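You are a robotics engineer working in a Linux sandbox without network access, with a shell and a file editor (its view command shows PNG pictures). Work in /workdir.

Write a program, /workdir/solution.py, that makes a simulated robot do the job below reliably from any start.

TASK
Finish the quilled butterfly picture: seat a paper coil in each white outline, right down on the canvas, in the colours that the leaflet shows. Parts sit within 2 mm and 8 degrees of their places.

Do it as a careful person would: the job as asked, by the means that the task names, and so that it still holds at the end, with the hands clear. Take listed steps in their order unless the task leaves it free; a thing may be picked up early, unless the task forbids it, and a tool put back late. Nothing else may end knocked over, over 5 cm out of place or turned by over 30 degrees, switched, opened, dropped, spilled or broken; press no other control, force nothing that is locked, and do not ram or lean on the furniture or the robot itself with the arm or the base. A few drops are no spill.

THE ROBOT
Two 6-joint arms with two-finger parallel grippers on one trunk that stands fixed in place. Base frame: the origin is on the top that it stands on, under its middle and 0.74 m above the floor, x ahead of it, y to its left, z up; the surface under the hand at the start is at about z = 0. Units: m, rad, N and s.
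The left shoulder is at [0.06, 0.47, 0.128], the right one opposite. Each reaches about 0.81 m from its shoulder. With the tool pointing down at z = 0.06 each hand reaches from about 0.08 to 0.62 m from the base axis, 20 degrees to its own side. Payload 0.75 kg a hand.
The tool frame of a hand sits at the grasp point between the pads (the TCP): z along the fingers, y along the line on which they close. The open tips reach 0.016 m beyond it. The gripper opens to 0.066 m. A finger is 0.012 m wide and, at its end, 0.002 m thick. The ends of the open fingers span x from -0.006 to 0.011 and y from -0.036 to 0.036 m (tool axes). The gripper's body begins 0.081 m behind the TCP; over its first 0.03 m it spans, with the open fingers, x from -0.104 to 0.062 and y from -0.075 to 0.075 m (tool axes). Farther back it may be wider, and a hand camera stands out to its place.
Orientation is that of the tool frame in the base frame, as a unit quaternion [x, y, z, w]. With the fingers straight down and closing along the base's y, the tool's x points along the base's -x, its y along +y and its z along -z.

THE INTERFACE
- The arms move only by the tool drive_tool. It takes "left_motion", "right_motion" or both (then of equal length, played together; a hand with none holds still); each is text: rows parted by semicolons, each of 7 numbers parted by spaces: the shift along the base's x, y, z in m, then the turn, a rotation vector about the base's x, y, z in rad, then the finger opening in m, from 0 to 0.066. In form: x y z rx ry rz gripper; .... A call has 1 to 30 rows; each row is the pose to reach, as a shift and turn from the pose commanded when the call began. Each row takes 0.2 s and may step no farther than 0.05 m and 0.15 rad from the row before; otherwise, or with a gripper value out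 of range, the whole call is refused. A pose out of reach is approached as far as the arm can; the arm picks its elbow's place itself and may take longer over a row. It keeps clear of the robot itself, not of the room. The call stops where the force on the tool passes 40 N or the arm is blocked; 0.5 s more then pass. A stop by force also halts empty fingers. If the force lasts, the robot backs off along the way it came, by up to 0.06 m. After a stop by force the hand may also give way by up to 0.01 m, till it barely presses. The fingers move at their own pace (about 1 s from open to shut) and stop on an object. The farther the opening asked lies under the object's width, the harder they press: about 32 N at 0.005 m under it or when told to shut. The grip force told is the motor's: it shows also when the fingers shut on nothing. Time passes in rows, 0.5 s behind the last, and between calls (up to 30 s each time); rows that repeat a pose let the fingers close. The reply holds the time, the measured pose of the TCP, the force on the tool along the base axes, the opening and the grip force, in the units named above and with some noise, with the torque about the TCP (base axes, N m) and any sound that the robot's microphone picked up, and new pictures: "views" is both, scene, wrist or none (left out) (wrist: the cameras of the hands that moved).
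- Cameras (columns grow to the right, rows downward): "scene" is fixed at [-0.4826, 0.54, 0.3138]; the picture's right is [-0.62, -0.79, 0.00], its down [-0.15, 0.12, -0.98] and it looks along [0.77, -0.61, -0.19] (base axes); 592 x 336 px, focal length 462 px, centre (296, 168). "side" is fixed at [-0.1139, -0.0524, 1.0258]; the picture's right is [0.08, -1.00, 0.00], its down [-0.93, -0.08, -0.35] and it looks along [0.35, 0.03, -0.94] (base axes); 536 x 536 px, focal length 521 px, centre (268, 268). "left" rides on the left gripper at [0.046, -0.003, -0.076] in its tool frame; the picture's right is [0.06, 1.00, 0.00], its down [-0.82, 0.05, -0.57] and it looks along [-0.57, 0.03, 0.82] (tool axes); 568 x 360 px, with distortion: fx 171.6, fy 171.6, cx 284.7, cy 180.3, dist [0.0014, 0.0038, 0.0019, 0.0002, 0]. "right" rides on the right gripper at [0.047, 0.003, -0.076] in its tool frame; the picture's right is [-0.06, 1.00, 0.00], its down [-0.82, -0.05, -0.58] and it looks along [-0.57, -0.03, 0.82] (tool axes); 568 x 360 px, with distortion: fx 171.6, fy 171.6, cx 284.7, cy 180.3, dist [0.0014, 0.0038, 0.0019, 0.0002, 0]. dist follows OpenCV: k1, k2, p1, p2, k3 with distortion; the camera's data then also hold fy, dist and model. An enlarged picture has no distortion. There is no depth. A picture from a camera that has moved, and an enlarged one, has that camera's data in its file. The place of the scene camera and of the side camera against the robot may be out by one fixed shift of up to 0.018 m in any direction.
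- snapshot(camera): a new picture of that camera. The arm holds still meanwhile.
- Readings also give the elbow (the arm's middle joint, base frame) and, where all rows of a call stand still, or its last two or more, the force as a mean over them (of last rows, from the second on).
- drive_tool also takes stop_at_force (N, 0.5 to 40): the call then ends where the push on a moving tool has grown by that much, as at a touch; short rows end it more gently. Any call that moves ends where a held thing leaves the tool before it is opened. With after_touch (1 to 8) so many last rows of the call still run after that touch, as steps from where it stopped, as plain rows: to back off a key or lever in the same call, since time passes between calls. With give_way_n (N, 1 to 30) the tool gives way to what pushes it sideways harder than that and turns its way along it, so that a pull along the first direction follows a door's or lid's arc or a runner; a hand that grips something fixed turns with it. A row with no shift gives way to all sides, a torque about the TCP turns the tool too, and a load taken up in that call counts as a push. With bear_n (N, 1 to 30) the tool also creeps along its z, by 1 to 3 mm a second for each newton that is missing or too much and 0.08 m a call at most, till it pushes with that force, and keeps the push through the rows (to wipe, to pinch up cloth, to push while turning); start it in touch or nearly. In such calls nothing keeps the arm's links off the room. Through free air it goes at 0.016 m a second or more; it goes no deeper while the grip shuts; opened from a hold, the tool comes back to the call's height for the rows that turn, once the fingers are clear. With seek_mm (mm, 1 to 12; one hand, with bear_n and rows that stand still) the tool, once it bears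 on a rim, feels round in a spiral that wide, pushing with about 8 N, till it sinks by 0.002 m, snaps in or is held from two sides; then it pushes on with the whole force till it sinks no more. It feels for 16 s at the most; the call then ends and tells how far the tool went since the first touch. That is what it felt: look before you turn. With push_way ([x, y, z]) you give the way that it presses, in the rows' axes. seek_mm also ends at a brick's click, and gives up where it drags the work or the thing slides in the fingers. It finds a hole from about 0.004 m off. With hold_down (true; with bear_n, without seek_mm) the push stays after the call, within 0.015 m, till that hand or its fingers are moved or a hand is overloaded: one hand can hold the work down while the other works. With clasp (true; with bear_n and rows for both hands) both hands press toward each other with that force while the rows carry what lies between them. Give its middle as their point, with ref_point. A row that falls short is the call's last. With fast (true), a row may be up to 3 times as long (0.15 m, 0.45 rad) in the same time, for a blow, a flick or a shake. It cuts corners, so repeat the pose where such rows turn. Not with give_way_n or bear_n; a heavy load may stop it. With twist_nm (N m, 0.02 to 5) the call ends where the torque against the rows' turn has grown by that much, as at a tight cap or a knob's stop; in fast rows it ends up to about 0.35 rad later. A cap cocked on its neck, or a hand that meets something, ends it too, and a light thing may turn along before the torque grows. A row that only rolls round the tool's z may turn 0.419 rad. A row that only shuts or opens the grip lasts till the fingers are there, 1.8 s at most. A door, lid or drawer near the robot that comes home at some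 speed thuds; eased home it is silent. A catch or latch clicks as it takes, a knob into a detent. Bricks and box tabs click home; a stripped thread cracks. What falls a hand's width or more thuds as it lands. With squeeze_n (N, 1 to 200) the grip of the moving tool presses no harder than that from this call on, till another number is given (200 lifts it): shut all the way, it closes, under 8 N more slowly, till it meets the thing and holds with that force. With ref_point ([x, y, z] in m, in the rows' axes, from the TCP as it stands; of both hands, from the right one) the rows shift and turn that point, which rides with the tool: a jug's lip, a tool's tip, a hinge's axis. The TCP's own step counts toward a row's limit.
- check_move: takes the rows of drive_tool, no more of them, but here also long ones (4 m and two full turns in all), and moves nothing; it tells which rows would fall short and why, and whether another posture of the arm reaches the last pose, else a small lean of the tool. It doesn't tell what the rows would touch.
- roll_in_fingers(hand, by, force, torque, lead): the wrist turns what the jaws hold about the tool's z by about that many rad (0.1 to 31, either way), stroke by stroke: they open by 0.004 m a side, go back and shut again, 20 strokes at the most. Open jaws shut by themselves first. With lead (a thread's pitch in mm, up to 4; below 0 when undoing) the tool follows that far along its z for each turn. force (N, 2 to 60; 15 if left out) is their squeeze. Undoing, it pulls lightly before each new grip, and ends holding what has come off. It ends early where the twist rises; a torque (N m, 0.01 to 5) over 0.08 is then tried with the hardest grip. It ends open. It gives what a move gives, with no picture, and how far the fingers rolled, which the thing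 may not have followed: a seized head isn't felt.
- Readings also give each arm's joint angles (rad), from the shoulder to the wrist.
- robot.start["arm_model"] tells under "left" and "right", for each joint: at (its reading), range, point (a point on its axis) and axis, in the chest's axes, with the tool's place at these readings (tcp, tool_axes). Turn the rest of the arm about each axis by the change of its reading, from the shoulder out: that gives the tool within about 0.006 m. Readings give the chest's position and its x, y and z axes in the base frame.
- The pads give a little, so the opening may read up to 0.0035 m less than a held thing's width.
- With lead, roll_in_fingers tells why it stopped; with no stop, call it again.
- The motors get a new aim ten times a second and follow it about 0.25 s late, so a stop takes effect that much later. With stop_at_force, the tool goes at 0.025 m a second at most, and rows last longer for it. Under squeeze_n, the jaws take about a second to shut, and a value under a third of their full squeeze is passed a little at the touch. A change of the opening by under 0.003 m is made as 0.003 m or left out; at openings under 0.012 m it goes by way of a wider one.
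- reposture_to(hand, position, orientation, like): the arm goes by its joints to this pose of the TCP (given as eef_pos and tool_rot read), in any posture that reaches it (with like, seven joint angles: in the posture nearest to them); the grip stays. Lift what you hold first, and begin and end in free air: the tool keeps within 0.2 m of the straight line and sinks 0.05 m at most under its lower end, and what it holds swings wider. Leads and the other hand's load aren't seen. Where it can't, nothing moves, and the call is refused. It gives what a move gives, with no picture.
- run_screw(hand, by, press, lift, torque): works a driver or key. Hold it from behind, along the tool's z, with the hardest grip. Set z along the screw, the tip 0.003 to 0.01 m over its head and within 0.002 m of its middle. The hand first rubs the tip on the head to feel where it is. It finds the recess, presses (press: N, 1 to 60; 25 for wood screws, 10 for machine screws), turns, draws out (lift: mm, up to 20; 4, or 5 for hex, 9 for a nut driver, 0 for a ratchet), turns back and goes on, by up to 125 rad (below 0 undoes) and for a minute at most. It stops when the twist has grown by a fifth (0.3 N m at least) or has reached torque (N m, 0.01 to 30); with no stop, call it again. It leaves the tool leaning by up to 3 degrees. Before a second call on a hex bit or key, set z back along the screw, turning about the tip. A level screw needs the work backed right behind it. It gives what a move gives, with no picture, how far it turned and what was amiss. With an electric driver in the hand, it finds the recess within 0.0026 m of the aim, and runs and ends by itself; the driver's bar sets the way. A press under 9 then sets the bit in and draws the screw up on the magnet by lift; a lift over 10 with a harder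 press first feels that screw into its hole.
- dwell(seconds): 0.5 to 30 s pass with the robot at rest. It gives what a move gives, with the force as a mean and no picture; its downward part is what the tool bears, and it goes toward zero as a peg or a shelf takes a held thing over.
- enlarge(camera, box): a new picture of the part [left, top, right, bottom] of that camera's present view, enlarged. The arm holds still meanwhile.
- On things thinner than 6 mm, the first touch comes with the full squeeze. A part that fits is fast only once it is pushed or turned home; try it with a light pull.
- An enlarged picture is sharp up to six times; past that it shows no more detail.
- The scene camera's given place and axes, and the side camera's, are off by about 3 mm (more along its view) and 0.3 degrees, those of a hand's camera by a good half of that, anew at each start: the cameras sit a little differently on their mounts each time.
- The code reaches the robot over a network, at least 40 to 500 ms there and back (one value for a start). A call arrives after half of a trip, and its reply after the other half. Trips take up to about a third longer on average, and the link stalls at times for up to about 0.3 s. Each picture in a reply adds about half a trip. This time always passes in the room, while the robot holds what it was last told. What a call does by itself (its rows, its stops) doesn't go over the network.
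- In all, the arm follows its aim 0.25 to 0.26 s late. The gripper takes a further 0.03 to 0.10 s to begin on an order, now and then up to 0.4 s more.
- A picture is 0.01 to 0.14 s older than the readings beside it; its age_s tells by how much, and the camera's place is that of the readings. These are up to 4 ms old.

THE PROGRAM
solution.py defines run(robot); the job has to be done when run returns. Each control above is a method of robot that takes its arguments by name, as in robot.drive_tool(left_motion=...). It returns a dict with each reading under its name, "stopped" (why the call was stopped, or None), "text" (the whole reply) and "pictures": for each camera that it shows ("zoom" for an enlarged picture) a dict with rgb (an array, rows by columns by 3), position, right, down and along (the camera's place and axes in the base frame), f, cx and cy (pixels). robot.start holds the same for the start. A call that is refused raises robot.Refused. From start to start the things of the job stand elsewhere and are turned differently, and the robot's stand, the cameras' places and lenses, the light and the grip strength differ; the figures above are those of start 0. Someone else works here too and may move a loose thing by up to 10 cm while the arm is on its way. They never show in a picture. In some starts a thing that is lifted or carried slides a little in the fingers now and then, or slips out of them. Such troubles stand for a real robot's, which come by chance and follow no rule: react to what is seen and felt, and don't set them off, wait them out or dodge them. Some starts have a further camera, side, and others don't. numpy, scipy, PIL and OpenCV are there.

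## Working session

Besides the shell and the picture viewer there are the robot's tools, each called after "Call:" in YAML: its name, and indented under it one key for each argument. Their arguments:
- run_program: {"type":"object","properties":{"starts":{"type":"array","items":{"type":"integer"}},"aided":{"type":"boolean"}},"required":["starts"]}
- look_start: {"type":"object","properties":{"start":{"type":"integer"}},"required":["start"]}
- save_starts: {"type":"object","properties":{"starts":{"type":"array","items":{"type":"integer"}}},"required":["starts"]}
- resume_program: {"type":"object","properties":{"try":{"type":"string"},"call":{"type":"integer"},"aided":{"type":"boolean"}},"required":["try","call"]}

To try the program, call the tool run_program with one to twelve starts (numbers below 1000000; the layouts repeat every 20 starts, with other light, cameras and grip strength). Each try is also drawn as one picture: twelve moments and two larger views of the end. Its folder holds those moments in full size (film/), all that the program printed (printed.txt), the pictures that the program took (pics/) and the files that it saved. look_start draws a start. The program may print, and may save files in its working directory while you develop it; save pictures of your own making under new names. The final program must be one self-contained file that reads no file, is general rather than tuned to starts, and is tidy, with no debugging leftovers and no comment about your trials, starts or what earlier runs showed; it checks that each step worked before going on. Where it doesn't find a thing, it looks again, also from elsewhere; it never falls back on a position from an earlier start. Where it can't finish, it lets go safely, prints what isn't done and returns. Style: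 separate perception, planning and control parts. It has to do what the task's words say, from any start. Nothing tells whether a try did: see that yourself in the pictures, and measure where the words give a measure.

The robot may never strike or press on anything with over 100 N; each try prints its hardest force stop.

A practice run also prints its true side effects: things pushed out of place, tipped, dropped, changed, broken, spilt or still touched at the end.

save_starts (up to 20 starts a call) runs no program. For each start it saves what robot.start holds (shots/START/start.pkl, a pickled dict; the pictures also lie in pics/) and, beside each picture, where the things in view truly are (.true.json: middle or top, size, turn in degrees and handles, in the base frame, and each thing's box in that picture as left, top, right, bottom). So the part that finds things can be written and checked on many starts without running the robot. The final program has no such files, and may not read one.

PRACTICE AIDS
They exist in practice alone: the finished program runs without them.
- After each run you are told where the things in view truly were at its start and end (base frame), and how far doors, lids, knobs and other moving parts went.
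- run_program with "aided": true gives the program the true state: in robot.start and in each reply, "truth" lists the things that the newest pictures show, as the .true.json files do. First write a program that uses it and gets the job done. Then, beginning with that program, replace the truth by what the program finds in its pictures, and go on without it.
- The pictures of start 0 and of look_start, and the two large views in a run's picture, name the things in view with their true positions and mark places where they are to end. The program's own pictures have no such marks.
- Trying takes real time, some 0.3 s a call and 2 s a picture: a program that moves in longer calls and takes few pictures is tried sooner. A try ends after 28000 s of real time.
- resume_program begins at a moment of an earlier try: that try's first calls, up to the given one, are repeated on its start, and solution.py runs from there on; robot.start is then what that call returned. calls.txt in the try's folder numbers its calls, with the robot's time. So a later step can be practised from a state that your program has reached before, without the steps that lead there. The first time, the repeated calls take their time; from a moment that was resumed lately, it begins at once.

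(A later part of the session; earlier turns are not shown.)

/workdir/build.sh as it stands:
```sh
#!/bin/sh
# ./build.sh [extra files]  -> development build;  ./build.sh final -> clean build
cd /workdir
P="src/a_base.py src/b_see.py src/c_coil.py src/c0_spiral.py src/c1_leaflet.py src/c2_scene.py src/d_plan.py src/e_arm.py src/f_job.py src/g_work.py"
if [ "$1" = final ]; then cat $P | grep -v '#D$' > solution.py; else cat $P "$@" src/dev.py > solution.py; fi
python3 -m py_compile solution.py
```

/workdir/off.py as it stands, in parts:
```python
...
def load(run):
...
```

```bash
cd /workdir; mkdir -p old/v7; cp src/*.py old/v7/; ./build.sh final; python3 /tmp/unused.py; wc -l solution.py; awk 'length>120{print FILENAME": "FNR}' solution.py; grep -n "print(\|STAT\|note(\|_Faulty\|open(\|#D\|pickle\|ncall\|truth" solution.py; python3 -m pyflakes solution.py 2>&1 | head; sed -n 260,620p solution.py
```

```text
2215 solution.py
775:    for label, area, centroid in zip(range(1, count), stats[1:, cv2.CC_STAT_AREA], centroids[1:]):
949:def blue_print(view, canvas):
1740:                border = blue_print(view, self.calibration.canvas) if view else None
2212:        print('Not done: %s (%s).' % (trouble, type(trouble).__name__))
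2215:        print('Not done: a %s outline has no coil.' % outline.kind.name)
python3.13: No module named pyflakes
        self.limits = np.array(model['range'])[self.used]
        self.axes = unit(np.array(model['axis'])[self.used])
        self.points = np.array(model['point'])[self.used] + chest
        self.shoulder = self.points[1]
        self.home = rigid(model['tcp'] + chest, turn_of(np.array(model['tool_axes']).T))
        self.screws = np.zeros((len(self.used), 4, 4))
        for screw, axis, point in zip(self.screws, self.axes, self.points):
            screw[:3, :3] = np.cross(np.eye(3), axis)
            screw[:3, 3] = np.cross(point, axis)

    def frames(self, q):
        """The tool's pose, a point on each joint's axis and the directions of those axes."""
        angles = (np.asarray(q) - self.zero)[..., None, None]
        moves = np.eye(4) + np.sin(angles) * self.screws + (1 - np.cos(angles)) * (self.screws @ self.screws)
        link, points, axes = np.eye(4), [], []
        for j in range(len(self.zero)):
            link = link @ moves[..., j, :, :]
            points.append(link[..., :3, :3] @ self.points[j] + link[..., :3, 3])
            axes.append(link[..., :3, :3] @ self.axes[j])
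        return link @ self.home, np.stack(points, -2), np.stack(axes, -2)

    def tool(self, q):
        return self.frames(q)[0]

    def jacobian(self, q):
        tool, points, axes = self.frames(q)
        columns = np.concatenate([np.cross(axes, tool[..., None, :3, 3] - points), axes], -1)
        return np.swapaxes(columns, -1, -2)

    def guess(self, pose):
        """A posture with the elbow up and the hand turned about as in the pose."""
        def bearing(tool):
            wrist = tool[..., :3, 3] - 0.2 * tool[..., :3, 2] - self.shoulder
            return np.arctan2(wrist[..., 1], wrist[..., 0])

        def yaw(tool):
            return np.arctan2(-tool[..., 0, 1], tool[..., 1, 1])

        swing = wrap(bearing(pose) - bearing(self.home))
        q = np.tile(self.zero, pose.shape[:-2] + (1,))
        q[..., 0] += swing * np.sign(self.axes[0, 2])
        q[..., 5] += (yaw(pose) - yaw(self.home) - swing) * np.sign(self.axes[5, 2])
        return q

    def solve(self, pose, near=None):
        """Joint angles for the pose, and whether they reach it."""
        q = self.guess(pose) if near is None else np.array(np.broadcast_to(near, pose.shape[:-2] + (6,)))
        for _ in range(25):
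            error = offset(self.tool(q), pose)
            if np.abs(error).max() < 1e-6:
                break
            jacobian = self.jacobian(q)
            transposed = np.swapaxes(jacobian, -1, -2)
            step = np.linalg.solve(transposed @ jacobian + 1e-5 * np.eye(6), transposed @ error[..., None])[..., 0]
            q = q + step / np.maximum(1.0, 2.5 * np.abs(step).max(-1, keepdims=True))
        if near is None:
            q = wrap(q)
        return q, np.abs(error).max(-1) < 1e-4

    def gravity(self, q):
        """The torque with which the arm's weight turns each joint, roughly."""
        tool, points, axes = self.frames(q)
        shoulder, elbow, wrist = points[..., 1, :], points[..., 2, :], points[..., 4, :]
        masses = ((1, 0.8, (shoulder + elbow) / 2), (1, 0.3, elbow), (2, 0.6, (elbow + wrist) / 2),
                  (5, 0.9, 0.55 * wrist + 0.45 * tool[..., :3, 3]))
        torque = 0.0
        for last, mass, centre in masses:
            moment = np.cross(centre[..., None, :] - points, (0.0, 0.0, -9.8 * mass))
            torque = torque + (moment * axes).sum(-1) * (np.arange(6) <= last)
        return torque


def hand_pose(point, yaw, lean=0.0):
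    """The tool at a point, fingers down and then leant about the line on which they close.

    The hand camera looks toward the yaw, and a positive lean swings the fingertips that way too."""
    return planar(*point[:2], yaw, point[2]) @ rigid(turn=(0.0, np.pi - lean, 0.0))


# ======================================================================================================
# Perception: pictures and the fit of known shapes to their edges
# ======================================================================================================

def camera_pose(picture):
    axes = np.array([picture['right'], picture['down'], picture['along']]).T
    return rigid(picture['position'], turn_of(axes))


class Exposure:
    """How a hand camera renders light, judged from a picture whose brightest quarter is the table and whose darkest
    is the fingers. The gains undo its tint and dimness. If it is dazzled, it shows shapes but no true colours."""
    FINGER_GREY = np.array([0.36, 0.33, 0.31])

    def __init__(self, picture):
        pixels = picture['rgb'].reshape(-1, 3)
        dark, bright = np.percentile(pixels[:, 1], (25, 75))
        self.excess, self.dazzled = max(bright - 170, 0), bright > 205
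        self.gains = np.full(3, max(100 / bright, 1.0))
        self.balance(pixels[pixels[:, 1] <= dark].mean(0), self.FINGER_GREY)

    def balance(self, seen, known):
        """Sets the gains so that the colour seen gets the known shares of red, green and blue."""
        gains = known / seen
        self.gains = gains * self.gains.mean() / gains.mean()


class View:
    """An enlarged picture of a hand camera, with the calibrated poses of that camera and of its tool."""

    def __init__(self, picture, exposure, hand, q, camera, tool, opening):
        self.rgb = (picture['rgb'] * exposure.gains).astype(np.float32)
        self.dazzled = exposure.dazzled
        self.focal = float(picture['f'])
        self.centre = np.array([picture['cx'], picture['cy']], float) - 0.5
        self.picture, self.hand, self.q, self.camera, self.tool, self.opening = picture, hand, q, camera, tool, opening
        self.eye = camera[:3, 3]
        self.fingers = self.shadow([carry(tool, finger_corners(side, opening)) for side in (-1, 1)], 1.5 * MM)

    def project(self, points):
        local = (points - self.eye) @ self.camera[:3, :3]
        return self.centre + self.focal * local[..., :2] / np.maximum(local[..., 2:], 1e-3)

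    def cast(self, pixels, z):
        """Where the rays through the pixels meet the level plane at that height."""
        rays = at_height((pixels - self.centre) / self.focal, 1.0) @ self.camera[:3, :3].T
        return self.eye + rays * (z - self.eye[2]) / np.minimum(rays[..., 2:], -1e-3)

    def pixel_size(self, point):
        """The length that one pixel covers at that point."""
        return max((point - self.eye) @ self.camera[:3, 2], 0.01) / self.focal

    def shadow(self, bodies, margin=0.0):
        """Mask of what the convex bodies, given by their corners, cover of the picture."""
        mask = np.zeros(self.rgb.shape[:2], np.uint8)
        for corners in bodies:
            if ((corners - self.eye) @ self.camera[:3, 2]).max() > 0:
                hull = cv2.convexHull(np.round(np.clip(self.project(corners), -2e4, 2e4)).astype(np.int32))
                cv2.fillConvexPoly(mask, hull, 1)
                if margin:
                    width = int(2 * margin / self.pixel_size(corners[0])) + 1
                    cv2.polylines(mask, [hull], True, 1, min(width, 60))
        return mask > 0

    def sample(self, image, points, outside=0):
        """Values of an image of this view at a grid of points."""
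        pixels = np.clip(self.project(points), -1e4, 1e4).astype(np.float32)
        return cv2.remap(image, pixels[..., 0], pixels[..., 1], cv2.INTER_LINEAR, borderValue=outside)

    def shows(self, points):
        """Which of the points lie in the picture and not behind a finger."""
        return self.sample((~self.fingers).astype(np.float32), np.reshape(points, (1, -1, 3)))[0] > 0.99


@dataclass
class Fit:
    pose: np.ndarray
    pivot: np.ndarray
    information: np.ndarray
    visible: int
    matched: int

    @property
    def share(self):
        return self.matched / max(self.visible, 1)


def trace_edges(view, channel, points, normals, up, reach):
    """The sharpest nearby fall of the channel across the contour: its pixel, its direction and its strength."""
    pixels = view.project(points)
    along = view.project(points + 1e-4 * np.cross(normals, up)) - pixels
    across = unit(along[:, ::-1] * (1, -1))
    across *= np.sign(((view.project(points + 1e-4 * normals) - pixels) * across).sum(1))[:, None]
    steps = np.arange(-reach - 1.0, reach + 1.01, 0.5)
    probes = pixels[:, None] + across[:, None] * steps[:, None]
    profile = map_coordinates(channel, [probes[..., 1], probes[..., 0]], order=1, cval=np.nan)
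    fall = np.nan_to_num(profile[:, :-2] - profile[:, 2:])
    steps = steps[1:-1]
    best = (fall * np.exp(-0.5 * (steps / reach) ** 2))[:, 1:-1].argmax(1) + 1
    before, peak, after = (fall[np.arange(len(best)), best + k] for k in (-1, 0, 1))
    between = np.clip(0.5 * (before - after) / np.minimum(before - 2 * peak + after, -1e-6), -1, 1)
    visible = np.isfinite(profile[:, np.abs(np.arange(profile.shape[1]) - 2 * reach - 2) <= 4]).all(1)
    return pixels + across * (steps[best] + 0.5 * between)[:, None], across, np.where(visible, peak, np.nan)


def fit_edges(view, channel, prism, pose, pivot, spread, search, strength, tolerance):
    """Moves a prism from its expected pose onto the falling edges of the channel (NaN where hidden).

    spread says how far it may be shifted and turned about the pivot, search how far off its edges may be
    at first, strength what counts as an edge and tolerance how near an edge has to end up to match."""
    prior = np.diag(np.asarray(spread, float) ** -2)
    pixel = view.pixel_size(pivot)
    last = max(3, int(round(2 * tolerance / pixel)))
    reaches = np.round(np.geomspace(np.clip(search / pixel, last, 40), last, 6)).astype(int)
    step, fitted = np.zeros(6), pose
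    for reach in reaches:
        edge, normals = prism.silhouette(carry(inverse(fitted), view.eye))
        normals = normals @ fitted[:3, :3].T
        pixels, across, fall = trace_edges(view, channel, carry(fitted, edge), normals, fitted[:3, 2], reach)
        visible = np.isfinite(fall)
        found = np.nan_to_num(fall) > strength
        edge, pixels, across = edge[found], pixels[found], across[found]
        for _ in range(4):
            points = carry(fitted, edge)
            local = (points - view.eye) @ view.camera[:3, :3]
            error = ((view.project(points) - pixels) * across).sum(1)
            slope = np.c_[across, -(across * local[:, :2]).sum(1) / local[:, 2]] * view.focal / local[:, 2:]
            slope = slope @ view.camera[:3, :3].T
            jacobian = np.c_[slope, np.cross(points - pivot - step[:3], slope)]
            weight = 1 / (1 + (error / (0.25 * reach)) ** 2) / (reach / 3) ** 2
            information = jacobian.T @ (weight[:, None] * jacobian)
            step = step - np.linalg.solve(information + prior, jacobian.T @ (weight * error) + prior @ step)
            fitted = nudged(pose, step, pivot)
    matched = np.abs(error) < max(1.0, tolerance / pixel)
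    return Fit(fitted, pivot, information, int(visible.sum()), int(matched.sum()))


def masked(channel, hidden, blur=0.6):
    return np.where(hidden, np.nan, cv2.GaussianBlur(channel, (0, 0), blur))


def table_grid(low, high, cell, z):
    """Points of a level map whose rows run along y and whose columns run along x."""
    xs, ys = np.meshgrid(np.arange(low[0], high[0], cell), np.arange(low[1], high[1], cell))
    return at_height(np.stack([xs, ys], -1), z)


# ======================================================================================================
# Perception: the canvas, and the calibration of the arms on it
# ======================================================================================================

CANVAS_BLUE = np.array([0.293, 0.318, 0.389])


def wall_ridges(view):
    """Thin pale lines on a blue or grey ground."""
    smooth = cv2.GaussianBlur(view.rgb, (0, 0), 0.6)
    size = int(np.clip(8 * MM * view.focal / max(view.eye[2], 0.05), 2, 20)) | 1
    ground = cv2.morphologyEx(smooth, cv2.MORPH_OPEN, np.ones((size + 2, size + 2), np.uint8))
    ridges = smooth.min(2) - ground.min(2)
    return np.clip(ridges - 10, 0, 50) * ((ground[..., 2] > 0.9 * ground[..., 0]) & ~view.fingers)


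def match_canvas(view, centre, radius, yaws, heights, cell):
    """The level pose near the centre at which the pattern covers most of the pale lines."""
    ridges, half = wall_ridges(view), int(0.135 / cell)
    size = radius + half * cell
    templates = []
    for yaw in yaws:
        template = np.zeros((2 * half + 1,) * 2, np.float32)
        cells = np.round(WALLS.points @ planar(0, 0, yaw)[:2, :2].T / cell).astype(int) + half
        template[cells[:, 1], cells[:, 0]] = 1
        templates.append(cv2.GaussianBlur(template, (0, 0), 1.0))
    best = (-1.0, None)
    for z in heights:
        grid = table_grid(centre - size, centre + size, cell, WALL_TOP - 2 * MM + z)
        lines = cv2.GaussianBlur(view.sample(ridges, grid), (0, 0), 1.0)
        for yaw, template in zip(yaws, templates):
            scores = cv2.matchTemplate(lines, template, cv2.TM_CCORR) / np.sqrt((lines ** 2).sum() + 1)
            _, score, _, (column, row) = cv2.minMaxLoc(scores)
            if score > best[0]:
                best = (score, planar(*grid[row + half, column + half, :2], yaw, z))
    return best[1]


def fit_canvas(view, pose, spread, search, bodies=(), least=40):
    """The pose of the canvas from at least so many edge points of its walls, or None. The bodies hide some."""
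    channel = masked(view.rgb.min(2), view.fingers | view.shadow(bodies, 0.8 * MM))
    walls = carry(pose, at_height(WALLS.points, WALL_TOP))
    shown = view.shows(walls)
    if shown.sum() < least:
        return None
    pivot = walls[shown].mean(0)
    fit = fit_edges(view, channel, WALLS, pose, pivot, spread, search, 10.0, 0.3 * MM)
    return fit if fit.matched >= least and fit.share > 0.55 else None


def canvas_colour(view, canvas):
    """The colour that the camera gives the canvas."""
    points = carry(canvas, table_grid(-0.45 * CANVAS_SIZE, 0.45 * CANVAS_SIZE, 5 * MM, CANVAS_TOP))
    return np.median(view.sample(np.float32(view.picture['rgb']), points).reshape(-1, 3)[view.shows(points)], 0)


def spreads(shift, height, tilt, yaw):
    return np.array([shift, shift, height, tilt, tilt, yaw])


class Calibration:
    """Offsets of the joints and of the hand cameras, and the canvas pose, fitted to sightings of the canvas."""
    ARM_SPREAD = np.r_[0.02, 0.02, 0.02, 0.05, 0.04, 0.05, [2.5 * MM] * 3, [0.003] * 3]
    CANVAS_SPREAD = np.array([0.2, 0.2, 0.5, 1.5 * MM])
    MODEL_ERROR = spreads(0.7 * MM, 0.4 * MM, 0.003, 0.003)

    def __init__(self, chains, mounts, exposures):
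        self.chains, self.mounts, self.exposures = chains, mounts, exposures
        self.spread = np.r_[self.ARM_SPREAD, self.ARM_SPREAD, self.CANVAS_SPREAD]
        self.expected = np.zeros(len(self.spread))
        self.values = self.expected.copy()
        self.sightings = {hand: [] for hand in HANDS}

    def arm_values(self, hand, values=None):
        return (self.values if values is None else values)[12 * HANDS.index(hand):][:12]

    def offsets(self, hand):
        return self.arm_values(hand)[:6]

    def mount(self, hand, values=None):
        mine = self.arm_values(hand, values)
        return rigid(mine[6:9], mine[9:]) @ self.mounts[hand]

    @property
    def canvas(self):
        return planar(*self.values[24:])

    def view(self, hand, picture, q, opening):
        tool = self.chains[hand].tool(q + self.offsets(hand))
        return View(picture, self.exposures[hand], hand, q, tool @ self.mount(hand), tool, opening)

    def renew(self, view):
        """An earlier view under the present calibration."""
        return self.view(view.hand, view.picture, view.q, view.opening)

    def add(self, view, fit):
        if not any(self.sightings.values()):
            self.expected[24:27] = self.values[24:27] = *fit.pose[:2, 3], yaw_of(fit.pose)
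        if not (self.sightings[view.hand] or view.dazzled):
            self.exposures[view.hand].balance(canvas_colour(view, fit.pose), CANVAS_BLUE)
        covariance = np.linalg.inv(fit.information + 1e-3 * np.eye(6)) + np.diag(self.MODEL_ERROR ** 2)
        whitening = np.linalg.inv(np.linalg.cholesky(covariance))
        seen = rigid(fit.pivot)
        self.sightings[view.hand].append((view.q, inverse(view.camera) @ seen, inverse(fit.pose) @ seen, whitening))
        self.values = least_squares(self._residuals, self.values, x_scale=self.spread, loss='soft_l1',
                                    f_scale=2.0, max_nfev=12, ftol=1e-4).x

    def _residuals(self, values):
        parts = [(values - self.expected) / self.spread]
        for hand, sightings in self.sightings.items():
            if sightings:
                q, in_camera, on_canvas, whitening = map(np.array, zip(*sightings))
                cameras = self.chains[hand].tool(q + self.arm_values(hand, values)[:6]) @ self.mount(hand, values)
                errors = offset(cameras @ in_camera, planar(*values[24:]) @ on_canvas)
                parts.append((whitening @ errors[..., None]).ravel())
        return np.concatenate(parts)


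def sight_canvas(view, expected, bodies=()):
    """Fits the canvas near its expected pose, or anywhere in front of the robot if there is none."""
    loose = spreads(0.02, 0.02, 0.06, 0.06)
    if expected is None:
        expected = match_canvas(view, np.array([0.28, 0.0]), 0.22, np.radians(np.arange(0, 360, 4)),
                                (-0.015, 0.0, 0.015), 2.5 * MM)
    else:
        fit = fit_canvas(view, expected, loose, 2.5 * MM, bodies)
        if fit and fit.share > 0.7:
            return fit
    pose = match_canvas(view, expected[:2, 3], 0.045, yaw_of(expected) + np.radians(np.arange(-6, 7, 2)),
                        np.arange(-0.024, 0.025, 0.006), 1.5 * MM)
    return fit_canvas(view, pose, loose, 5 * MM, bodies)


# ======================================================================================================
# Perception: coils by their colours and shapes
```

Call:
run_program:
  starts: [910010,913011,916012,919013,922014,925015,928016,931017,934018,937019]

```text
start 910010: the program ran to its end; ended at 427 s after 315 calls; force stops 0; side effects: none; picture: runs/055_start910010/film.png
truly, at the start (base frame, m): round coil middle [0.332, 0.235, 0.008], turned 109.0 degrees; petal coil middle [0.402, 0.409, 0.008], turned -130.0 degrees; petal coil middle [0.222, 0.351, 0.008], turned -1.0 degrees; petal coil middle [0.109, -0.033, 0.008], turned -73.0 degrees; petal coil middle [0.225, 0.231, 0.008], turned -4.0 degrees; petal coil middle [0.2, -0.313, 0.008], turned -36.0 degrees; petal coil middle [0.402, 0.193, 0.008], turned 75.0 degrees; leaf coil middle [0.383, -0.14, 0.008], turned 52.0 degrees; leaf coil middle [0.329, -0.266, 0.008], turned -32.0 degrees; wing coil middle [0.248, -0.218, 0.008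], turned 44.0 degrees; wing coil middle [0.102, -0.246, 0.008], turned -57.0 degrees; leaflet middle [0.538, -0.036, 0.133], turned -90.0 degrees; outlined canvas middle [0.28, 0.02, 0.011], turned -90.0 degrees
truly, at the end (base frame, m): round coil middle [0.302, 0.062, 0.025], turned 16.0 degrees; petal coil middle [0.261, 0.062, 0.025], turned -179.0 degrees; petal coil middle [0.324, 0.099, 0.025], turned 60.0 degrees; petal coil middle [0.282, 0.026, 0.025], turned -119.0 degrees; petal coil middle [0.282, 0.098, 0.025], turned 120.0 degrees; petal coil middle [0.324, 0.026, 0.025], turned -60.0 degrees; petal coil middle [0.345, 0.062, 0.025], turned 0.0 degrees; leaf coil middle [0.229, -0.026, 0.025], turned -55.0 degrees; leaf coil middle [0.206, 0.046, 0.025], turned -100.0 degrees; wing coil middle [0.334, -0.035, 0.025], turned 40.0 degrees; wing coil middle [0.317, -0.072, 0.025], turned -90.0 degrees; ribbon reel middle [0.625, -0.54, 0.011], turned -90.0 degrees; ribbon reel middle [0.61, -0.61, 0.011], turned -90.0 degrees; varnish tub middle [0.68, -0.44, 0.04], turned -90.0 degrees; quilling class sign middle [0.68, 0.47, 0.036], turned -74.0 degrees

start 913011: the program ran to its end; ended at 470 s after 325 calls; force stops 0; side effects: none; picture: runs/055_start913011/film.png
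truly, at the start (base frame, m): round coil middle [0.088, 0.223, 0.008], turned 60.0 degrees; petal coil middle [0.312, 0.272, 0.008], turned 178.0 degrees; petal coil middle [0.231, 0.281, 0.008], turned -147.0 degrees; petal coil middle [-0.018, -0.164, 0.008], turned 13.0 degrees; petal coil middle [0.028, 0.195, 0.008], turned -92.0 degrees; petal coil middle [0.125, -0.292, 0.008], turned -19.0 degrees; petal coil middle [0.296, 0.215, 0.008], turned 70.0 degrees; leaf coil middle [0.357, -0.158, 0.008], turned 173.0 degrees; leaf coil middle [0.293, -0.249, 0.008], turned 155.0 degrees; wing coil middle [0.178, -0.211, 0.008], turned 4.0 degrees; wing coil middle [0.227, -0.439, 0.008], turned 123.0 degrees; leaflet middle [0.506, -0.089, 0.133], turned -92.0 degrees; outlined canvas middle [0.18, -0.03, 0.011], turned -90.0 degrees; dye tub middle [0.61, 0.27, 0.027], turned -105.0 degrees; quilling class sign middle [0.58, 0.42, 0.036], turned -74.0 degrees; ribbon reel middle [0.6, -0.39, 0.011], turned -90.0 degrees
truly, at the end (base frame, m): round coil middle [0.201, 0.012, 0.025], turned -30.0 degrees; petal coil middle [0.182, 0.048, 0.025], turned 120.0 degrees; petal coil middle [0.244, 0.011, 0.025], turned 0.0 degrees; petal coil middle [0.181, -0.025, 0.025], turned -120.0 degrees; petal coil middle [0.16, 0.011, 0.025], turned -179.0 degrees; petal coil middle [0.223, -0.025, 0.025], turned -60.0 degrees; petal coil middle [0.223, 0.049, 0.025], turned 60.0 degrees; leaf coil middle [0.128, -0.077, 0.025], turned -56.0 degrees; leaf coil middle [0.104, -0.005, 0.025], turned 80.0 degrees; wing coil middle [0.216, -0.123, 0.025], turned -90.0 degrees; wing coil middle [0.233, -0.087, 0.025], turned 40.0 degrees; varnish tub middle [0.58, -0.49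, 0.04], turned -90.0 degrees; quilling class sign middle [0.58, 0.42, 0.036], turned -74.0 degrees; ribbon reel middle [0.525, -0.59, 0.011], turned -90.0 degrees; dye tub middle [0.535, 0.605, 0.027], turned -60.0 degrees; ribbon reel middle [0.6, -0.39, 0.011], turned -90.0 degrees

start 916012: the program ran to its end; ended at 427 s after 313 calls; force stops 0; side effects: none; picture: runs/055_start916012/film.png
truly, at the start (base frame, m): round coil middle [0.285, 0.228, 0.008], turned 153.0 degrees; petal coil middle [0.359, 0.287, 0.008], turned 142.0 degrees; petal coil middle [0.308, 0.361, 0.008], turned -84.0 degrees; petal coil middle [0.059, -0.073, 0.008], turned 124.0 degrees; petal coil middle [0.246, 0.284, 0.008], turned 33.0 degrees; petal coil middle [0.194, -0.355, 0.008], turned -41.0 degrees; petal coil middle [0.344, 0.203, 0.008], turned -92.0 degrees; leaf coil middle [0.351, -0.283, 0.008], turned -7.0 degrees; leaf coil middle [0.406, -0.368, 0.008], turned -172.0 degrees; wing coil middle [0.232, -0.254, 0.008], turned 74.0 degrees; wing coil middle [0.175, -0.222, 0.008], turned -17.0 degrees; outlined canvas middle [0.28, 0.02, 0.011], turned -90.0 degrees; leaflet middle [0.565, 0.051, 0.133], turned -83.0 degrees; dye tub middle [0.71, 0.32, 0.027], turned -105.0 degrees; quilling class sign middle [0.68, 0.47, 0.036], turned -74.0 degrees; dye tub middle [0.675, 0.6, 0.027], turned -100.0 degrees
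truly, at the end (base frame, m): round coil middle [0.302, 0.062, 0.025], turned 62.0 degrees; petal coil middle [0.281, 0.098, 0.025], turned 120.0 degrees; petal coil middle [0.323, 0.098, 0.025], turned 60.0 degrees; petal coil middle [0.281, 0.026, 0.025], turned -120.0 degrees; petal coil middle [0.26, 0.061, 0.025], turned -179.0 degrees; petal coil middle [0.323, 0.026, 0.025], turned -60.0 degrees; petal coil middle [0.344, 0.061, 0.025], turned 0.0 degrees; leaf coil middle [0.205, 0.045, 0.025], turned -100.0 degrees; leaf coil middle [0.228, -0.027, 0.025], turned 125.0 degrees; wing coil middle [0.333, -0.037, 0.025], turned 40.0 degrees; wing coil middle [0.317, -0.073, 0.025], turned -90.0 degrees; ribbon reel middle [0.625, -0.54, 0.011], turned -90.0 degrees; ribbon reel middle [0.61, -0.61, 0.011], turned -90.0 degrees; varnish tub middle [0.68, -0.44, 0.04], turned -90.0 degrees; quilling class sign middle [0.68, 0.47, 0.036], turned -74.0 degrees; outlined canvas middle [0.28, 0.02, 0.011], turned -90.0 degrees

start 919013: the program ran to its end; ended at 521 s after 362 calls; force stops 0; side effects: none; picture: runs/055_start919013/film.png
truly, at the start (base frame, m): round coil middle [0.355, 0.303, 0.008], turned -79.0 degrees; petal coil middle [0.584, 0.322, 0.008], turned 41.0 degrees; petal coil middle [0.43, 0.341, 0.008], turned 103.0 degrees; petal coil middle [0.157, -0.008, 0.008], turned 2.0 degrees; petal coil middle [0.115, 0.211, 0.008], turned 150.0 degrees; petal coil middle [0.344, -0.294, 0.008], turned -168.0 degrees; petal coil middle [0.498, 0.157, 0.008], turned 6.0 degrees; leaf coil middle [0.42, -0.13, 0.008], turned 125.0 degrees; leaf coil middle [0.468, -0.221, 0.008], turned -35.0 degrees; wing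 coil middle [0.348, -0.156, 0.008], turned 79.0 degrees; wing coil middle [0.263, -0.246, 0.008], turned -103.0 degrees; outlined canvas middle [0.33, 0.07, 0.011], turned -90.0 degrees; leaflet middle [0.66, 0.015, 0.133], turned -94.0 degrees
truly, at the end (base frame, m): round coil middle [0.352, 0.113, 0.025], turned -168.0 degrees; petal coil middle [0.331, 0.149, 0.025], turned 121.0 degrees; petal coil middle [0.394, 0.113, 0.025], turned 0.0 degrees; petal coil middle [0.331, 0.076, 0.025], turned -119.0 degrees; petal coil middle [0.311, 0.112, 0.025], turned -180.0 degrees; petal coil middle [0.373, 0.076, 0.025], turned -60.0 degrees; petal coil middle [0.373, 0.149, 0.025], turned 60.0 degrees; leaf coil middle [0.278, 0.024, 0.025], turned -55.0 degrees; leaf coil middle [0.255, 0.095, 0.025], turned -100.0 degrees; wing coil middle [0.366, -0.022, 0.025], turned -90.0 degrees; wing coil middle [0.383, 0.013, 0.025], turned 40.0 degrees; outlined canvas middle [0.33, 0.071, 0.011], turned -90.0 degrees; ribbon reel middle [0.675, -0.49, 0.011], turned -90.0 degrees

start 922014: the program ran to its end; ended at 402 s after 304 calls; force stops 0; side effects: none; picture: runs/055_start922014/film.png
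truly, at the start (base frame, m): round coil middle [0.228, 0.205, 0.008], turned 93.0 degrees; petal coil middle [0.372, 0.381, 0.008], turned -46.0 degrees; petal coil middle [0.206, 0.4, 0.008], turned -6.0 degrees; petal coil middle [0.128, -0.179, 0.008], turned 157.0 degrees; petal coil middle [0.007, 0.23, 0.008], turned -38.0 degrees; petal coil middle [0.254, -0.207, 0.008], turned -57.0 degrees; petal coil middle [0.285, 0.264, 0.008], turned -21.0 degrees; leaf coil middle [0.36, -0.241, 0.008], turned -84.0 degrees; leaf coil middle [0.517, -0.276, 0.008], turned 176.0 degrees; wing coil middle [0.343, -0.162, 0.008], turned 77.0 degrees; wing coil middle [0.089, -0.244, 0.008], turned 113.0 degrees; ribbon reel middle [0.625, -0.54, 0.011], turned -90.0 degrees; ribbon reel middle [0.61, -0.61, 0.011], turned -90.0 degrees; varnish tub middle [0.68, -0.44, 0.04], turned -90.0 degrees; ribbon reel middle [0.7, -0.53, 0.011], turned -90.0 degrees; ribbon reel middle [0.685, -0.595, 0.011], turned -90.0 degrees
truly, at the end (base frame, m): round coil middle [0.302, 0.062, 0.025], turned 5.0 degrees; petal coil middle [0.26, 0.061, 0.025], turned -180.0 degrees; petal coil middle [0.344, 0.062, 0.025], turned 0.0 degrees; petal coil middle [0.281, 0.025, 0.025], turned -120.0 degrees; petal coil middle [0.281, 0.098, 0.025], turned 120.0 degrees; petal coil middle [0.324, 0.026, 0.025], turned -60.0 degrees; petal coil middle [0.324, 0.098, 0.025], turned 60.0 degrees; leaf coil middle [0.228, -0.027, 0.025], turned 125.0 degrees; leaf coil middle [0.205, 0.045, 0.025], turned 80.0 degrees; wing coil middle [0.333, -0.037, 0.025], turned 40.0 degrees; wing coil middle [0.315, -0.073, 0.025], turned -90.0 degrees; ribbon reel middle [0.625, -0.54, 0.011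], turned -90.0 degrees; ribbon reel middle [0.61, -0.61, 0.011], turned -90.0 degrees; varnish tub middle [0.68, -0.44, 0.04], turned -90.0 degrees; quilling class sign middle [0.68, 0.47, 0.036], turned -74.0 degrees; outlined canvas middle [0.28, 0.02, 0.011], turned -90.0 degrees

start 925015: the program ran to its end; ended at 584 s after 315 calls; force stops 0; side effects: none; picture: runs/055_start925015/film.png
truly, at the start (base frame, m): round coil middle [0.262, 0.132, 0.008], turned 88.0 degrees; petal coil middle [0.359, 0.216, 0.008], turned 16.0 degrees; petal coil middle [0.24, 0.261, 0.008], turned -176.0 degrees; petal coil middle [0.115, -0.171, 0.008], turned -72.0 degrees; petal coil middle [0.115, 0.143, 0.008], turned -91.0 degrees; petal coil middle [0.241, -0.365, 0.008], turned 23.0 degrees; petal coil middle [0.387, 0.136, 0.008], turned 11.0 degrees; leaf coil middle [0.443, -0.248, 0.008], turned 38.0 degrees; leaf coil middle [0.465, -0.357, 0.008], turned -57.0 degrees; wing coil middle [0.214, -0.268, 0.008], turned 172.0 degrees; wing coil middle [0.023, -0.249, 0.008], turned 105.0 degrees; outlined canvas middle [0.28, -0.08, 0.011], turned -90.0 degrees; leaflet middle [0.627, -0.107, 0.133], turned -85.0 degrees
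truly, at the end (base frame, m): round coil middle [0.303, -0.038, 0.025], turned -91.0 degrees; petal coil middle [0.282, -0.001, 0.025], turned 120.0 degrees; petal coil middle [0.344, -0.038, 0.025], turned 0.0 degrees; petal coil middle [0.281, -0.073, 0.025], turned -119.0 degrees; petal coil middle [0.324, -0.074, 0.025], turned -60.0 degrees; petal coil middle [0.261, -0.037, 0.025], turned -180.0 degrees; petal coil middle [0.324, -0.001, 0.025], turned 60.0 degrees; leaf coil middle [0.229, -0.126, 0.025], turned -55.0 degrees; leaf coil middle [0.206, -0.054, 0.025], turned -100.0 degrees; wing coil middle [0.333, -0.136, 0.025], turned 40.0 degrees; wing coil middle [0.317, -0.172, 0.025], turned -90.0 degrees; outlined canvas middle [0.28, -0.079, 0.011], turned -90.0 degrees; quilling class sign middle [0.68, 0.37, 0.036], turned -74.0 degrees; dye tub middle [0.675, 0.5, 0.027], turned -100.0 degrees

start 928016: the program ran to its end; ended at 381 s after 294 calls; force stops 0; side effects: none; picture: runs/055_start928016/film.png
truly, at the start (base frame, m): round coil middle [0.224, 0.214, 0.008], turned -126.0 degrees; petal coil middle [0.418, 0.276, 0.008], turned -149.0 degrees; petal coil middle [0.352, 0.322, 0.008], turned -97.0 degrees; petal coil middle [0.043, -0.097, 0.008], turned 29.0 degrees; petal coil middle [0.269, 0.281, 0.008], turned 82.0 degrees; petal coil middle [0.198, -0.254, 0.008], turned 21.0 degrees; petal coil middle [0.341, 0.203, 0.008], turned 20.0 degrees; leaf coil middle [0.325, -0.148, 0.008], turned -100.0 degrees; leaf coil middle [0.415, -0.24, 0.008], turned -154.0 degrees; wing coil middle [0.329, -0.243, 0.008], turned -44.0 degrees; wing coil middle [0.064, -0.177, 0.008], turned -168.0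 degrees; outlined canvas middle [0.28, 0.02, 0.011], turned -90.0 degrees; leaflet middle [0.575, -0.058, 0.133], turned -85.0 degrees; dye tub middle [0.71, 0.32, 0.027], turned -105.0 degrees
truly, at the end (base frame, m): round coil middle [0.302, 0.062, 0.025], turned 145.0 degrees; petal coil middle [0.26, 0.061, 0.025], turned -179.0 degrees; petal coil middle [0.343, 0.061, 0.025], turned 0.0 degrees; petal coil middle [0.281, 0.026, 0.025], turned -120.0 degrees; petal coil middle [0.281, 0.098, 0.025], turned 120.0 degrees; petal coil middle [0.323, 0.026, 0.025], turned -60.0 degrees; petal coil middle [0.322, 0.098, 0.025], turned 60.0 degrees; leaf coil middle [0.204, 0.044, 0.025], turned -100.0 degrees; leaf coil middle [0.227, -0.027, 0.025], turned 125.0 degrees; wing coil middle [0.332, -0.037, 0.025], turned 40.0 degrees; wing coil middle [0.316, -0.073, 0.025], turned -89.0 degrees; ribbon reel middle [0.625, -0.54, 0.011], turned -90.0 degrees; ribbon reel middle [0.61, -0.61, 0.011], turned -90.0 degrees; varnish tub middle [0.68, -0.44, 0.04], turned -90.0 degrees; quilling class sign middle [0.68, 0.47, 0.036], turned -74.0 degrees

start 931017: the program ran to its end; ended at 409 s after 308 calls; force stops 0; side effects: none; picture: runs/055_start931017/film.png
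truly, at the start (base frame, m): round coil middle [0.324, 0.232, 0.008], turned 120.0 degrees; petal coil middle [0.408, 0.16, 0.008], turned 7.0 degrees; petal coil middle [0.235, 0.173, 0.008], turned 126.0 degrees; petal coil middle [0.206, -0.248, 0.008], turned -71.0 degrees; petal coil middle [0.186, 0.248, 0.008], turned 72.0 degrees; petal coil middle [0.209, -0.331, 0.008], turned 88.0 degrees; petal coil middle [0.514, 0.206, 0.008], turned -86.0 degrees; leaf coil middle [0.398, -0.207, 0.008], turned -11.0 degrees; leaf coil middle [0.4, -0.295, 0.008], turned -34.0 degrees; wing coil middle [0.328, -0.218, 0.008], turned 34.0 degrees; wing coil middle [0.125, -0.21, 0.008], turned 149.0 degrees; outlined canvas middle [0.28, -0.03, 0.011], turned -90.0 degrees; leaflet middle [0.633, -0.082, 0.133], turned -90.0 degrees; dye tub middle [0.71, 0.27, 0.027], turned -105.0 degrees; quilling class sign middle [0.68, 0.42, 0.036], turned -74.0 degrees
truly, at the end (base frame, m): round coil middle [0.301, 0.013, 0.025], turned 31.0 degrees; petal coil middle [0.28, 0.049, 0.025], turned 120.0 degrees; petal coil middle [0.322, 0.049, 0.025], turned 60.0 degrees; petal coil middle [0.281, -0.023, 0.025], turned -120.0 degrees; petal coil middle [0.259, 0.013, 0.025], turned -180.0 degrees; petal coil middle [0.322, -0.023, 0.025], turned -60.0 degrees; petal coil middle [0.343, 0.013, 0.025], turned 0.0 degrees; leaf coil middle [0.227, -0.076, 0.025], turned 124.0 degrees; leaf coil middle [0.204, -0.004, 0.025], turned -100.0 degrees; wing coil middle [0.332, -0.086, 0.025], turned 40.0 degrees; wing coil middle [0.315, -0.123, 0.025], turned -90.0 degrees; ribbon reel middle [0.625, -0.59, 0.011], turned -90.0 degrees; quilling class sign middle [0.68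, 0.42, 0.036], turned -74.0 degrees; dye tub middle [0.635, 0.605, 0.027], turned -60.0 degrees; varnish tub middle [0.68, -0.49, 0.04], turned -90.0 degrees; outlined canvas middle [0.279, -0.029, 0.011], turned -90.0 degrees

start 934018: the program ran to its end; ended at 455 s after 313 calls; force stops 0; side effects: none; picture: runs/055_start934018/film.png
truly, at the start (base frame, m): round coil middle [0.42, 0.268, 0.008], turned -118.0 degrees; petal coil middle [0.578, 0.295, 0.008], turned -54.0 degrees; petal coil middle [0.429, 0.33, 0.008], turned 31.0 degrees; petal coil middle [0.138, -0.024, 0.008], turned -111.0 degrees; petal coil middle [0.262, 0.277, 0.008], turned -170.0 degrees; petal coil middle [0.155, -0.304, 0.008], turned -140.0 degrees; petal coil middle [0.465, 0.202, 0.008], turned -100.0 degrees; leaf coil middle [0.426, -0.132, 0.008], turned -102.0 degrees; leaf coil middle [0.523, -0.28, 0.008], turned -139.0 degrees; wing coil middle [0.252, -0.122, 0.008], turned -146.0 degrees; wing coil middle [0.326, -0.236, 0.008], turned -22.0 degrees; outlined canvas middle [0.33, 0.07, 0.011], turned -90.0 degrees; leaflet middle [0.639, 0.025, 0.133], turned -77.0 degrees
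truly, at the end (base frame, m): round coil middle [0.352, 0.111, 0.025], turned 151.0 degrees; petal coil middle [0.331, 0.148, 0.025], turned 120.0 degrees; petal coil middle [0.395, 0.112, 0.025], turned 0.0 degrees; petal coil middle [0.331, 0.075, 0.025], turned -120.0 degrees; petal coil middle [0.373, 0.075, 0.025], turned -60.0 degrees; petal coil middle [0.311, 0.111, 0.025], turned -180.0 degrees; petal coil middle [0.374, 0.148, 0.025], turned 60.0 degrees; leaf coil middle [0.278, 0.023, 0.025], turned 125.0 degrees; leaf coil middle [0.255, 0.094, 0.025], turned -100.0 degrees; wing coil middle [0.383, 0.013, 0.025], turned 40.0 degrees; wing coil middle [0.367, -0.023, 0.025], turned -90.0 degrees; outlined canvas middle [0.33, 0.07, 0.011], turned -90.0 degrees; ribbon reel middle [0.675, -0.49, 0.011], turned -90.0 degrees

start 937019: the program ran to its end; ended at 525 s after 333 calls; force stops 0; side effects: none; picture: runs/055_start937019/film.png
truly, at the start (base frame, m): round coil middle [0.182, 0.151, 0.008], turned 103.0 degrees; petal coil middle [0.342, 0.345, 0.008], turned -54.0 degrees; petal coil middle [0.154, 0.25, 0.008], turned -95.0 degrees; petal coil middle [0.049, -0.148, 0.008], turned -37.0 degrees; petal coil middle [0.316, 0.275, 0.008], turned -60.0 degrees; petal coil middle [0.251, -0.316, 0.008], turned 108.0 degrees; petal coil middle [0.4, 0.069, 0.008], turned -23.0 degrees; leaf coil middle [0.352, -0.262, 0.008], turned 60.0 degrees; leaf coil middle [0.497, -0.264, 0.008], turned 33.0 degrees; wing coil middle [0.289, -0.238, 0.008], turned -23.0 degrees; wing coil middle [0.07, -0.3, 0.008], turned 103.0 degrees; outlined canvas middle [0.23, -0.03, 0.011], turned -90.0 degrees; leaflet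 middle [0.567, -0.004, 0.133], turned -89.0 degrees; dye tub middle [0.66, 0.27, 0.027], turned -105.0 degrees
truly, at the end (base frame, m): round coil middle [0.252, 0.012, 0.025], turned 13.0 degrees; petal coil middle [0.272, -0.025, 0.025], turned -60.0 degrees; petal coil middle [0.273, 0.048, 0.025], turned 60.0 degrees; petal coil middle [0.231, -0.025, 0.025], turned -120.0 degrees; petal coil middle [0.211, 0.011, 0.025], turned -180.0 degrees; petal coil middle [0.231, 0.048, 0.025], turned 120.0 degrees; petal coil middle [0.294, 0.012, 0.025], turned 0.0 degrees; leaf coil middle [0.179, -0.077, 0.025], turned -55.0 degrees; leaf coil middle [0.155, -0.006, 0.025], turned -100.0 degrees; wing coil middle [0.282, -0.087, 0.025], turned 40.0 degrees; wing coil middle [0.266, -0.123, 0.025], turned -90.0 degrees; varnish tub middle [0.63, -0.49, 0.04], turned -90.0 degrees; ribbon reel middle [0.575, -0.59, 0.011], turned -90.0 degrees; quilling class sign middle [0.63, 0.42, 0.036], turned -74.0 degrees; dye tub middle [0.585, 0.605, 0.027], turned -60.0 degrees; dye tub middle [0.625, 0.55, 0.027], turned -100.0 degrees
```

```bash
cd /workdir; for d in runs/055_*; do echo "$d: $(wc -c < $d/printed.txt) bytes printed; $(ls $d/pics | grep -c png) pics; $(ls $d/film | tr '\n' ' ' | cut -c1-100)"; done; python3 -c "
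import cv2;print(cv2.imread('runs/055_start910010/film.png').shape)"
```

```text
runs/055_start910010: 0 bytes printed; 121 pics; 00_0s.png 01_30s.png 02_50s.png 03_76s.png 04_101s.png 05_130s.png 06_158s.png 07_201s.png 08_236s.p
runs/055_start913011: 0 bytes printed; 122 pics; 00_0s.png 01_26s.png 02_52s.png 03_72s.png 04_101s.png 05_127s.png 06_171s.png 07_216s.png 08_268s.p
runs/055_start916012: 0 bytes printed; 120 pics; 00_0s.png 01_24s.png 02_45s.png 03_71s.png 04_102s.png 05_130s.png 06_155s.png 07_194s.png 08_243s.p
runs/055_start919013: 0 bytes printed; 135 pics; 00_0s.png 01_30s.png 02_56s.png 03_82s.png 04_111s.png 05_143s.png 06_179s.png 07_224s.png 08_280s.p
runs/055_start922014: 0 bytes printed; 118 pics; 00_0s.png 01_27s.png 02_46s.png 03_70s.png 04_101s.png 05_122s.png 06_157s.png 07_185s.png 08_232s.p
runs/055_start925015: 0 bytes printed; 121 pics; 00_0s.png 01_31s.png 02_52s.png 03_82s.png 04_114s.png 05_154s.png 06_196s.png 07_247s.png 08_309s.p
runs/055_start928016: 0 bytes printed; 113 pics; 00_0s.png 01_21s.png 02_48s.png 03_67s.png 04_89s.png 05_115s.png 06_144s.png 07_186s.png 08_221s.pn
runs/055_start931017: 0 bytes printed; 119 pics; 00_0s.png 01_23s.png 02_42s.png 03_76s.png 04_96s.png 05_125s.png 06_151s.png 07_192s.png 08_228s.pn
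runs/055_start934018: 0 bytes printed; 119 pics; 00_0s.png 01_26s.png 02_47s.png 03_74s.png 04_110s.png 05_130s.png 06_165s.png 07_195s.png 08_250s.p
runs/055_start937019: 0 bytes printed; 122 pics; 00_0s.png 01_26s.png 02_53s.png 03_85s.png 04_111s.png 05_141s.png 06_172s.png 07_220s.png 08_272s.p
(1000, 1280, 3)
```

View /workdir/runs/055_start910010/film.png

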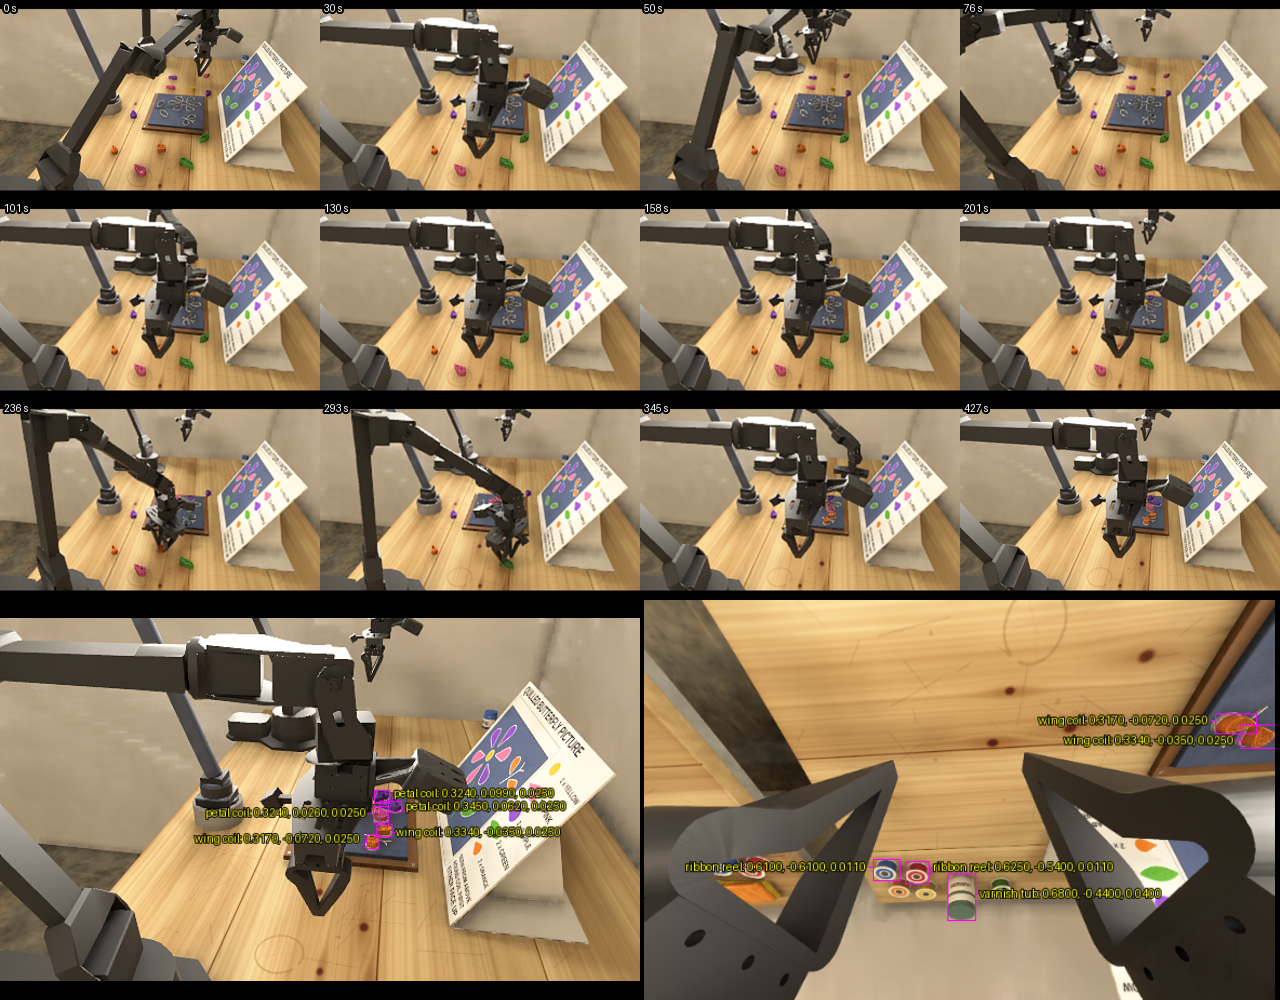

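```bash
cd /workdir; ls runs/055_start910010/pics | tail -8; cat $(ls runs/055_start910010/pics/*.json | tail -1) | cut -c1-500; cat > /tmp/col2.py <<'EOF'
# final-build runs: the leaflet as seen, and the last inspection views laid flat on the canvas (x up, y left)
import sys,glob,json,cv2,numpy as np
def flat(f,cx,cy,R=.17,cell=.0014):
    d=json.load(open(f[:-4]+'.json'));im=cv2.imread(f)
    a=np.arange(-R,R,cell);X,Y=np.meshgrid(cx-a,cy-a,indexing='ij');P=np.stack([X,Y,X*0+.03],-1)-d['position']
    z=P@d['along'];u=d['cx']+d['f']*(P@d['right'])/z;v=d['cy']+d['f']*(P@d['down'])/z
    return cv2.remap(im,np.float32(u),np.float32(v),1)
def aim(f):
    d=json.load(open(f[:-4]+'.json'));p=np.array(d['position']);r=np.array(d['along'])+np.array(d['right'])*(284-d['cx'])/d['f']+np.array(d['down'])*(180-d['cy'])/d['f']
    return p+r*(.03-p[2])/r[2]
rows=[]
for run in sys.argv[1:]:
    F=sorted(glob.glob(run+'/pics/*zoom*.png'))[-6:];A=np.array([aim(f) for f in F]);c=A.mean(0)
    out=None
    for f in F:
        im=flat(f,c[0],c[1]);sat=lambda i:cv2.GaussianBlur(np.float32(i.max(2)),(0,0),6)
        if out is None: out=im
        else: out=np.where(((out.max(2)<70)&(im.max(2)>=70)&(sat(im)>sat(out)))[...,None],im,out)
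    out=out.copy();cv2.putText(out,run.split('start')[1],(3,14),0,.5,(0,255,255),1);rows.append(out)
while len(rows)%5: rows.append(rows[0]*0)
cv2.imwrite('v/col.png',cv2.resize(np.vstack([np.hstack(rows[i:i+5]) for i in range(0,len(rows),5)]),None,fx=1.25,fy=1.25))
EOF
python3 /tmp/col2.py runs/055_*
```

```text
346_zoom.json
346_zoom.png
348_zoom.json
348_zoom.png
350_zoom.json
350_zoom.png
352_zoom.json
352_zoom.png
{"position": [0.1805, -0.0358, 0.1607], "right": [-0.9505, 0.3103, 0.0186], "down": [0.1653, 0.4535, 0.8758], "along": [0.2633, 0.8354, -0.4823], "f": 398.1, "cx": 279.9, "cy": 402.0, "age_s": 0.112}
```

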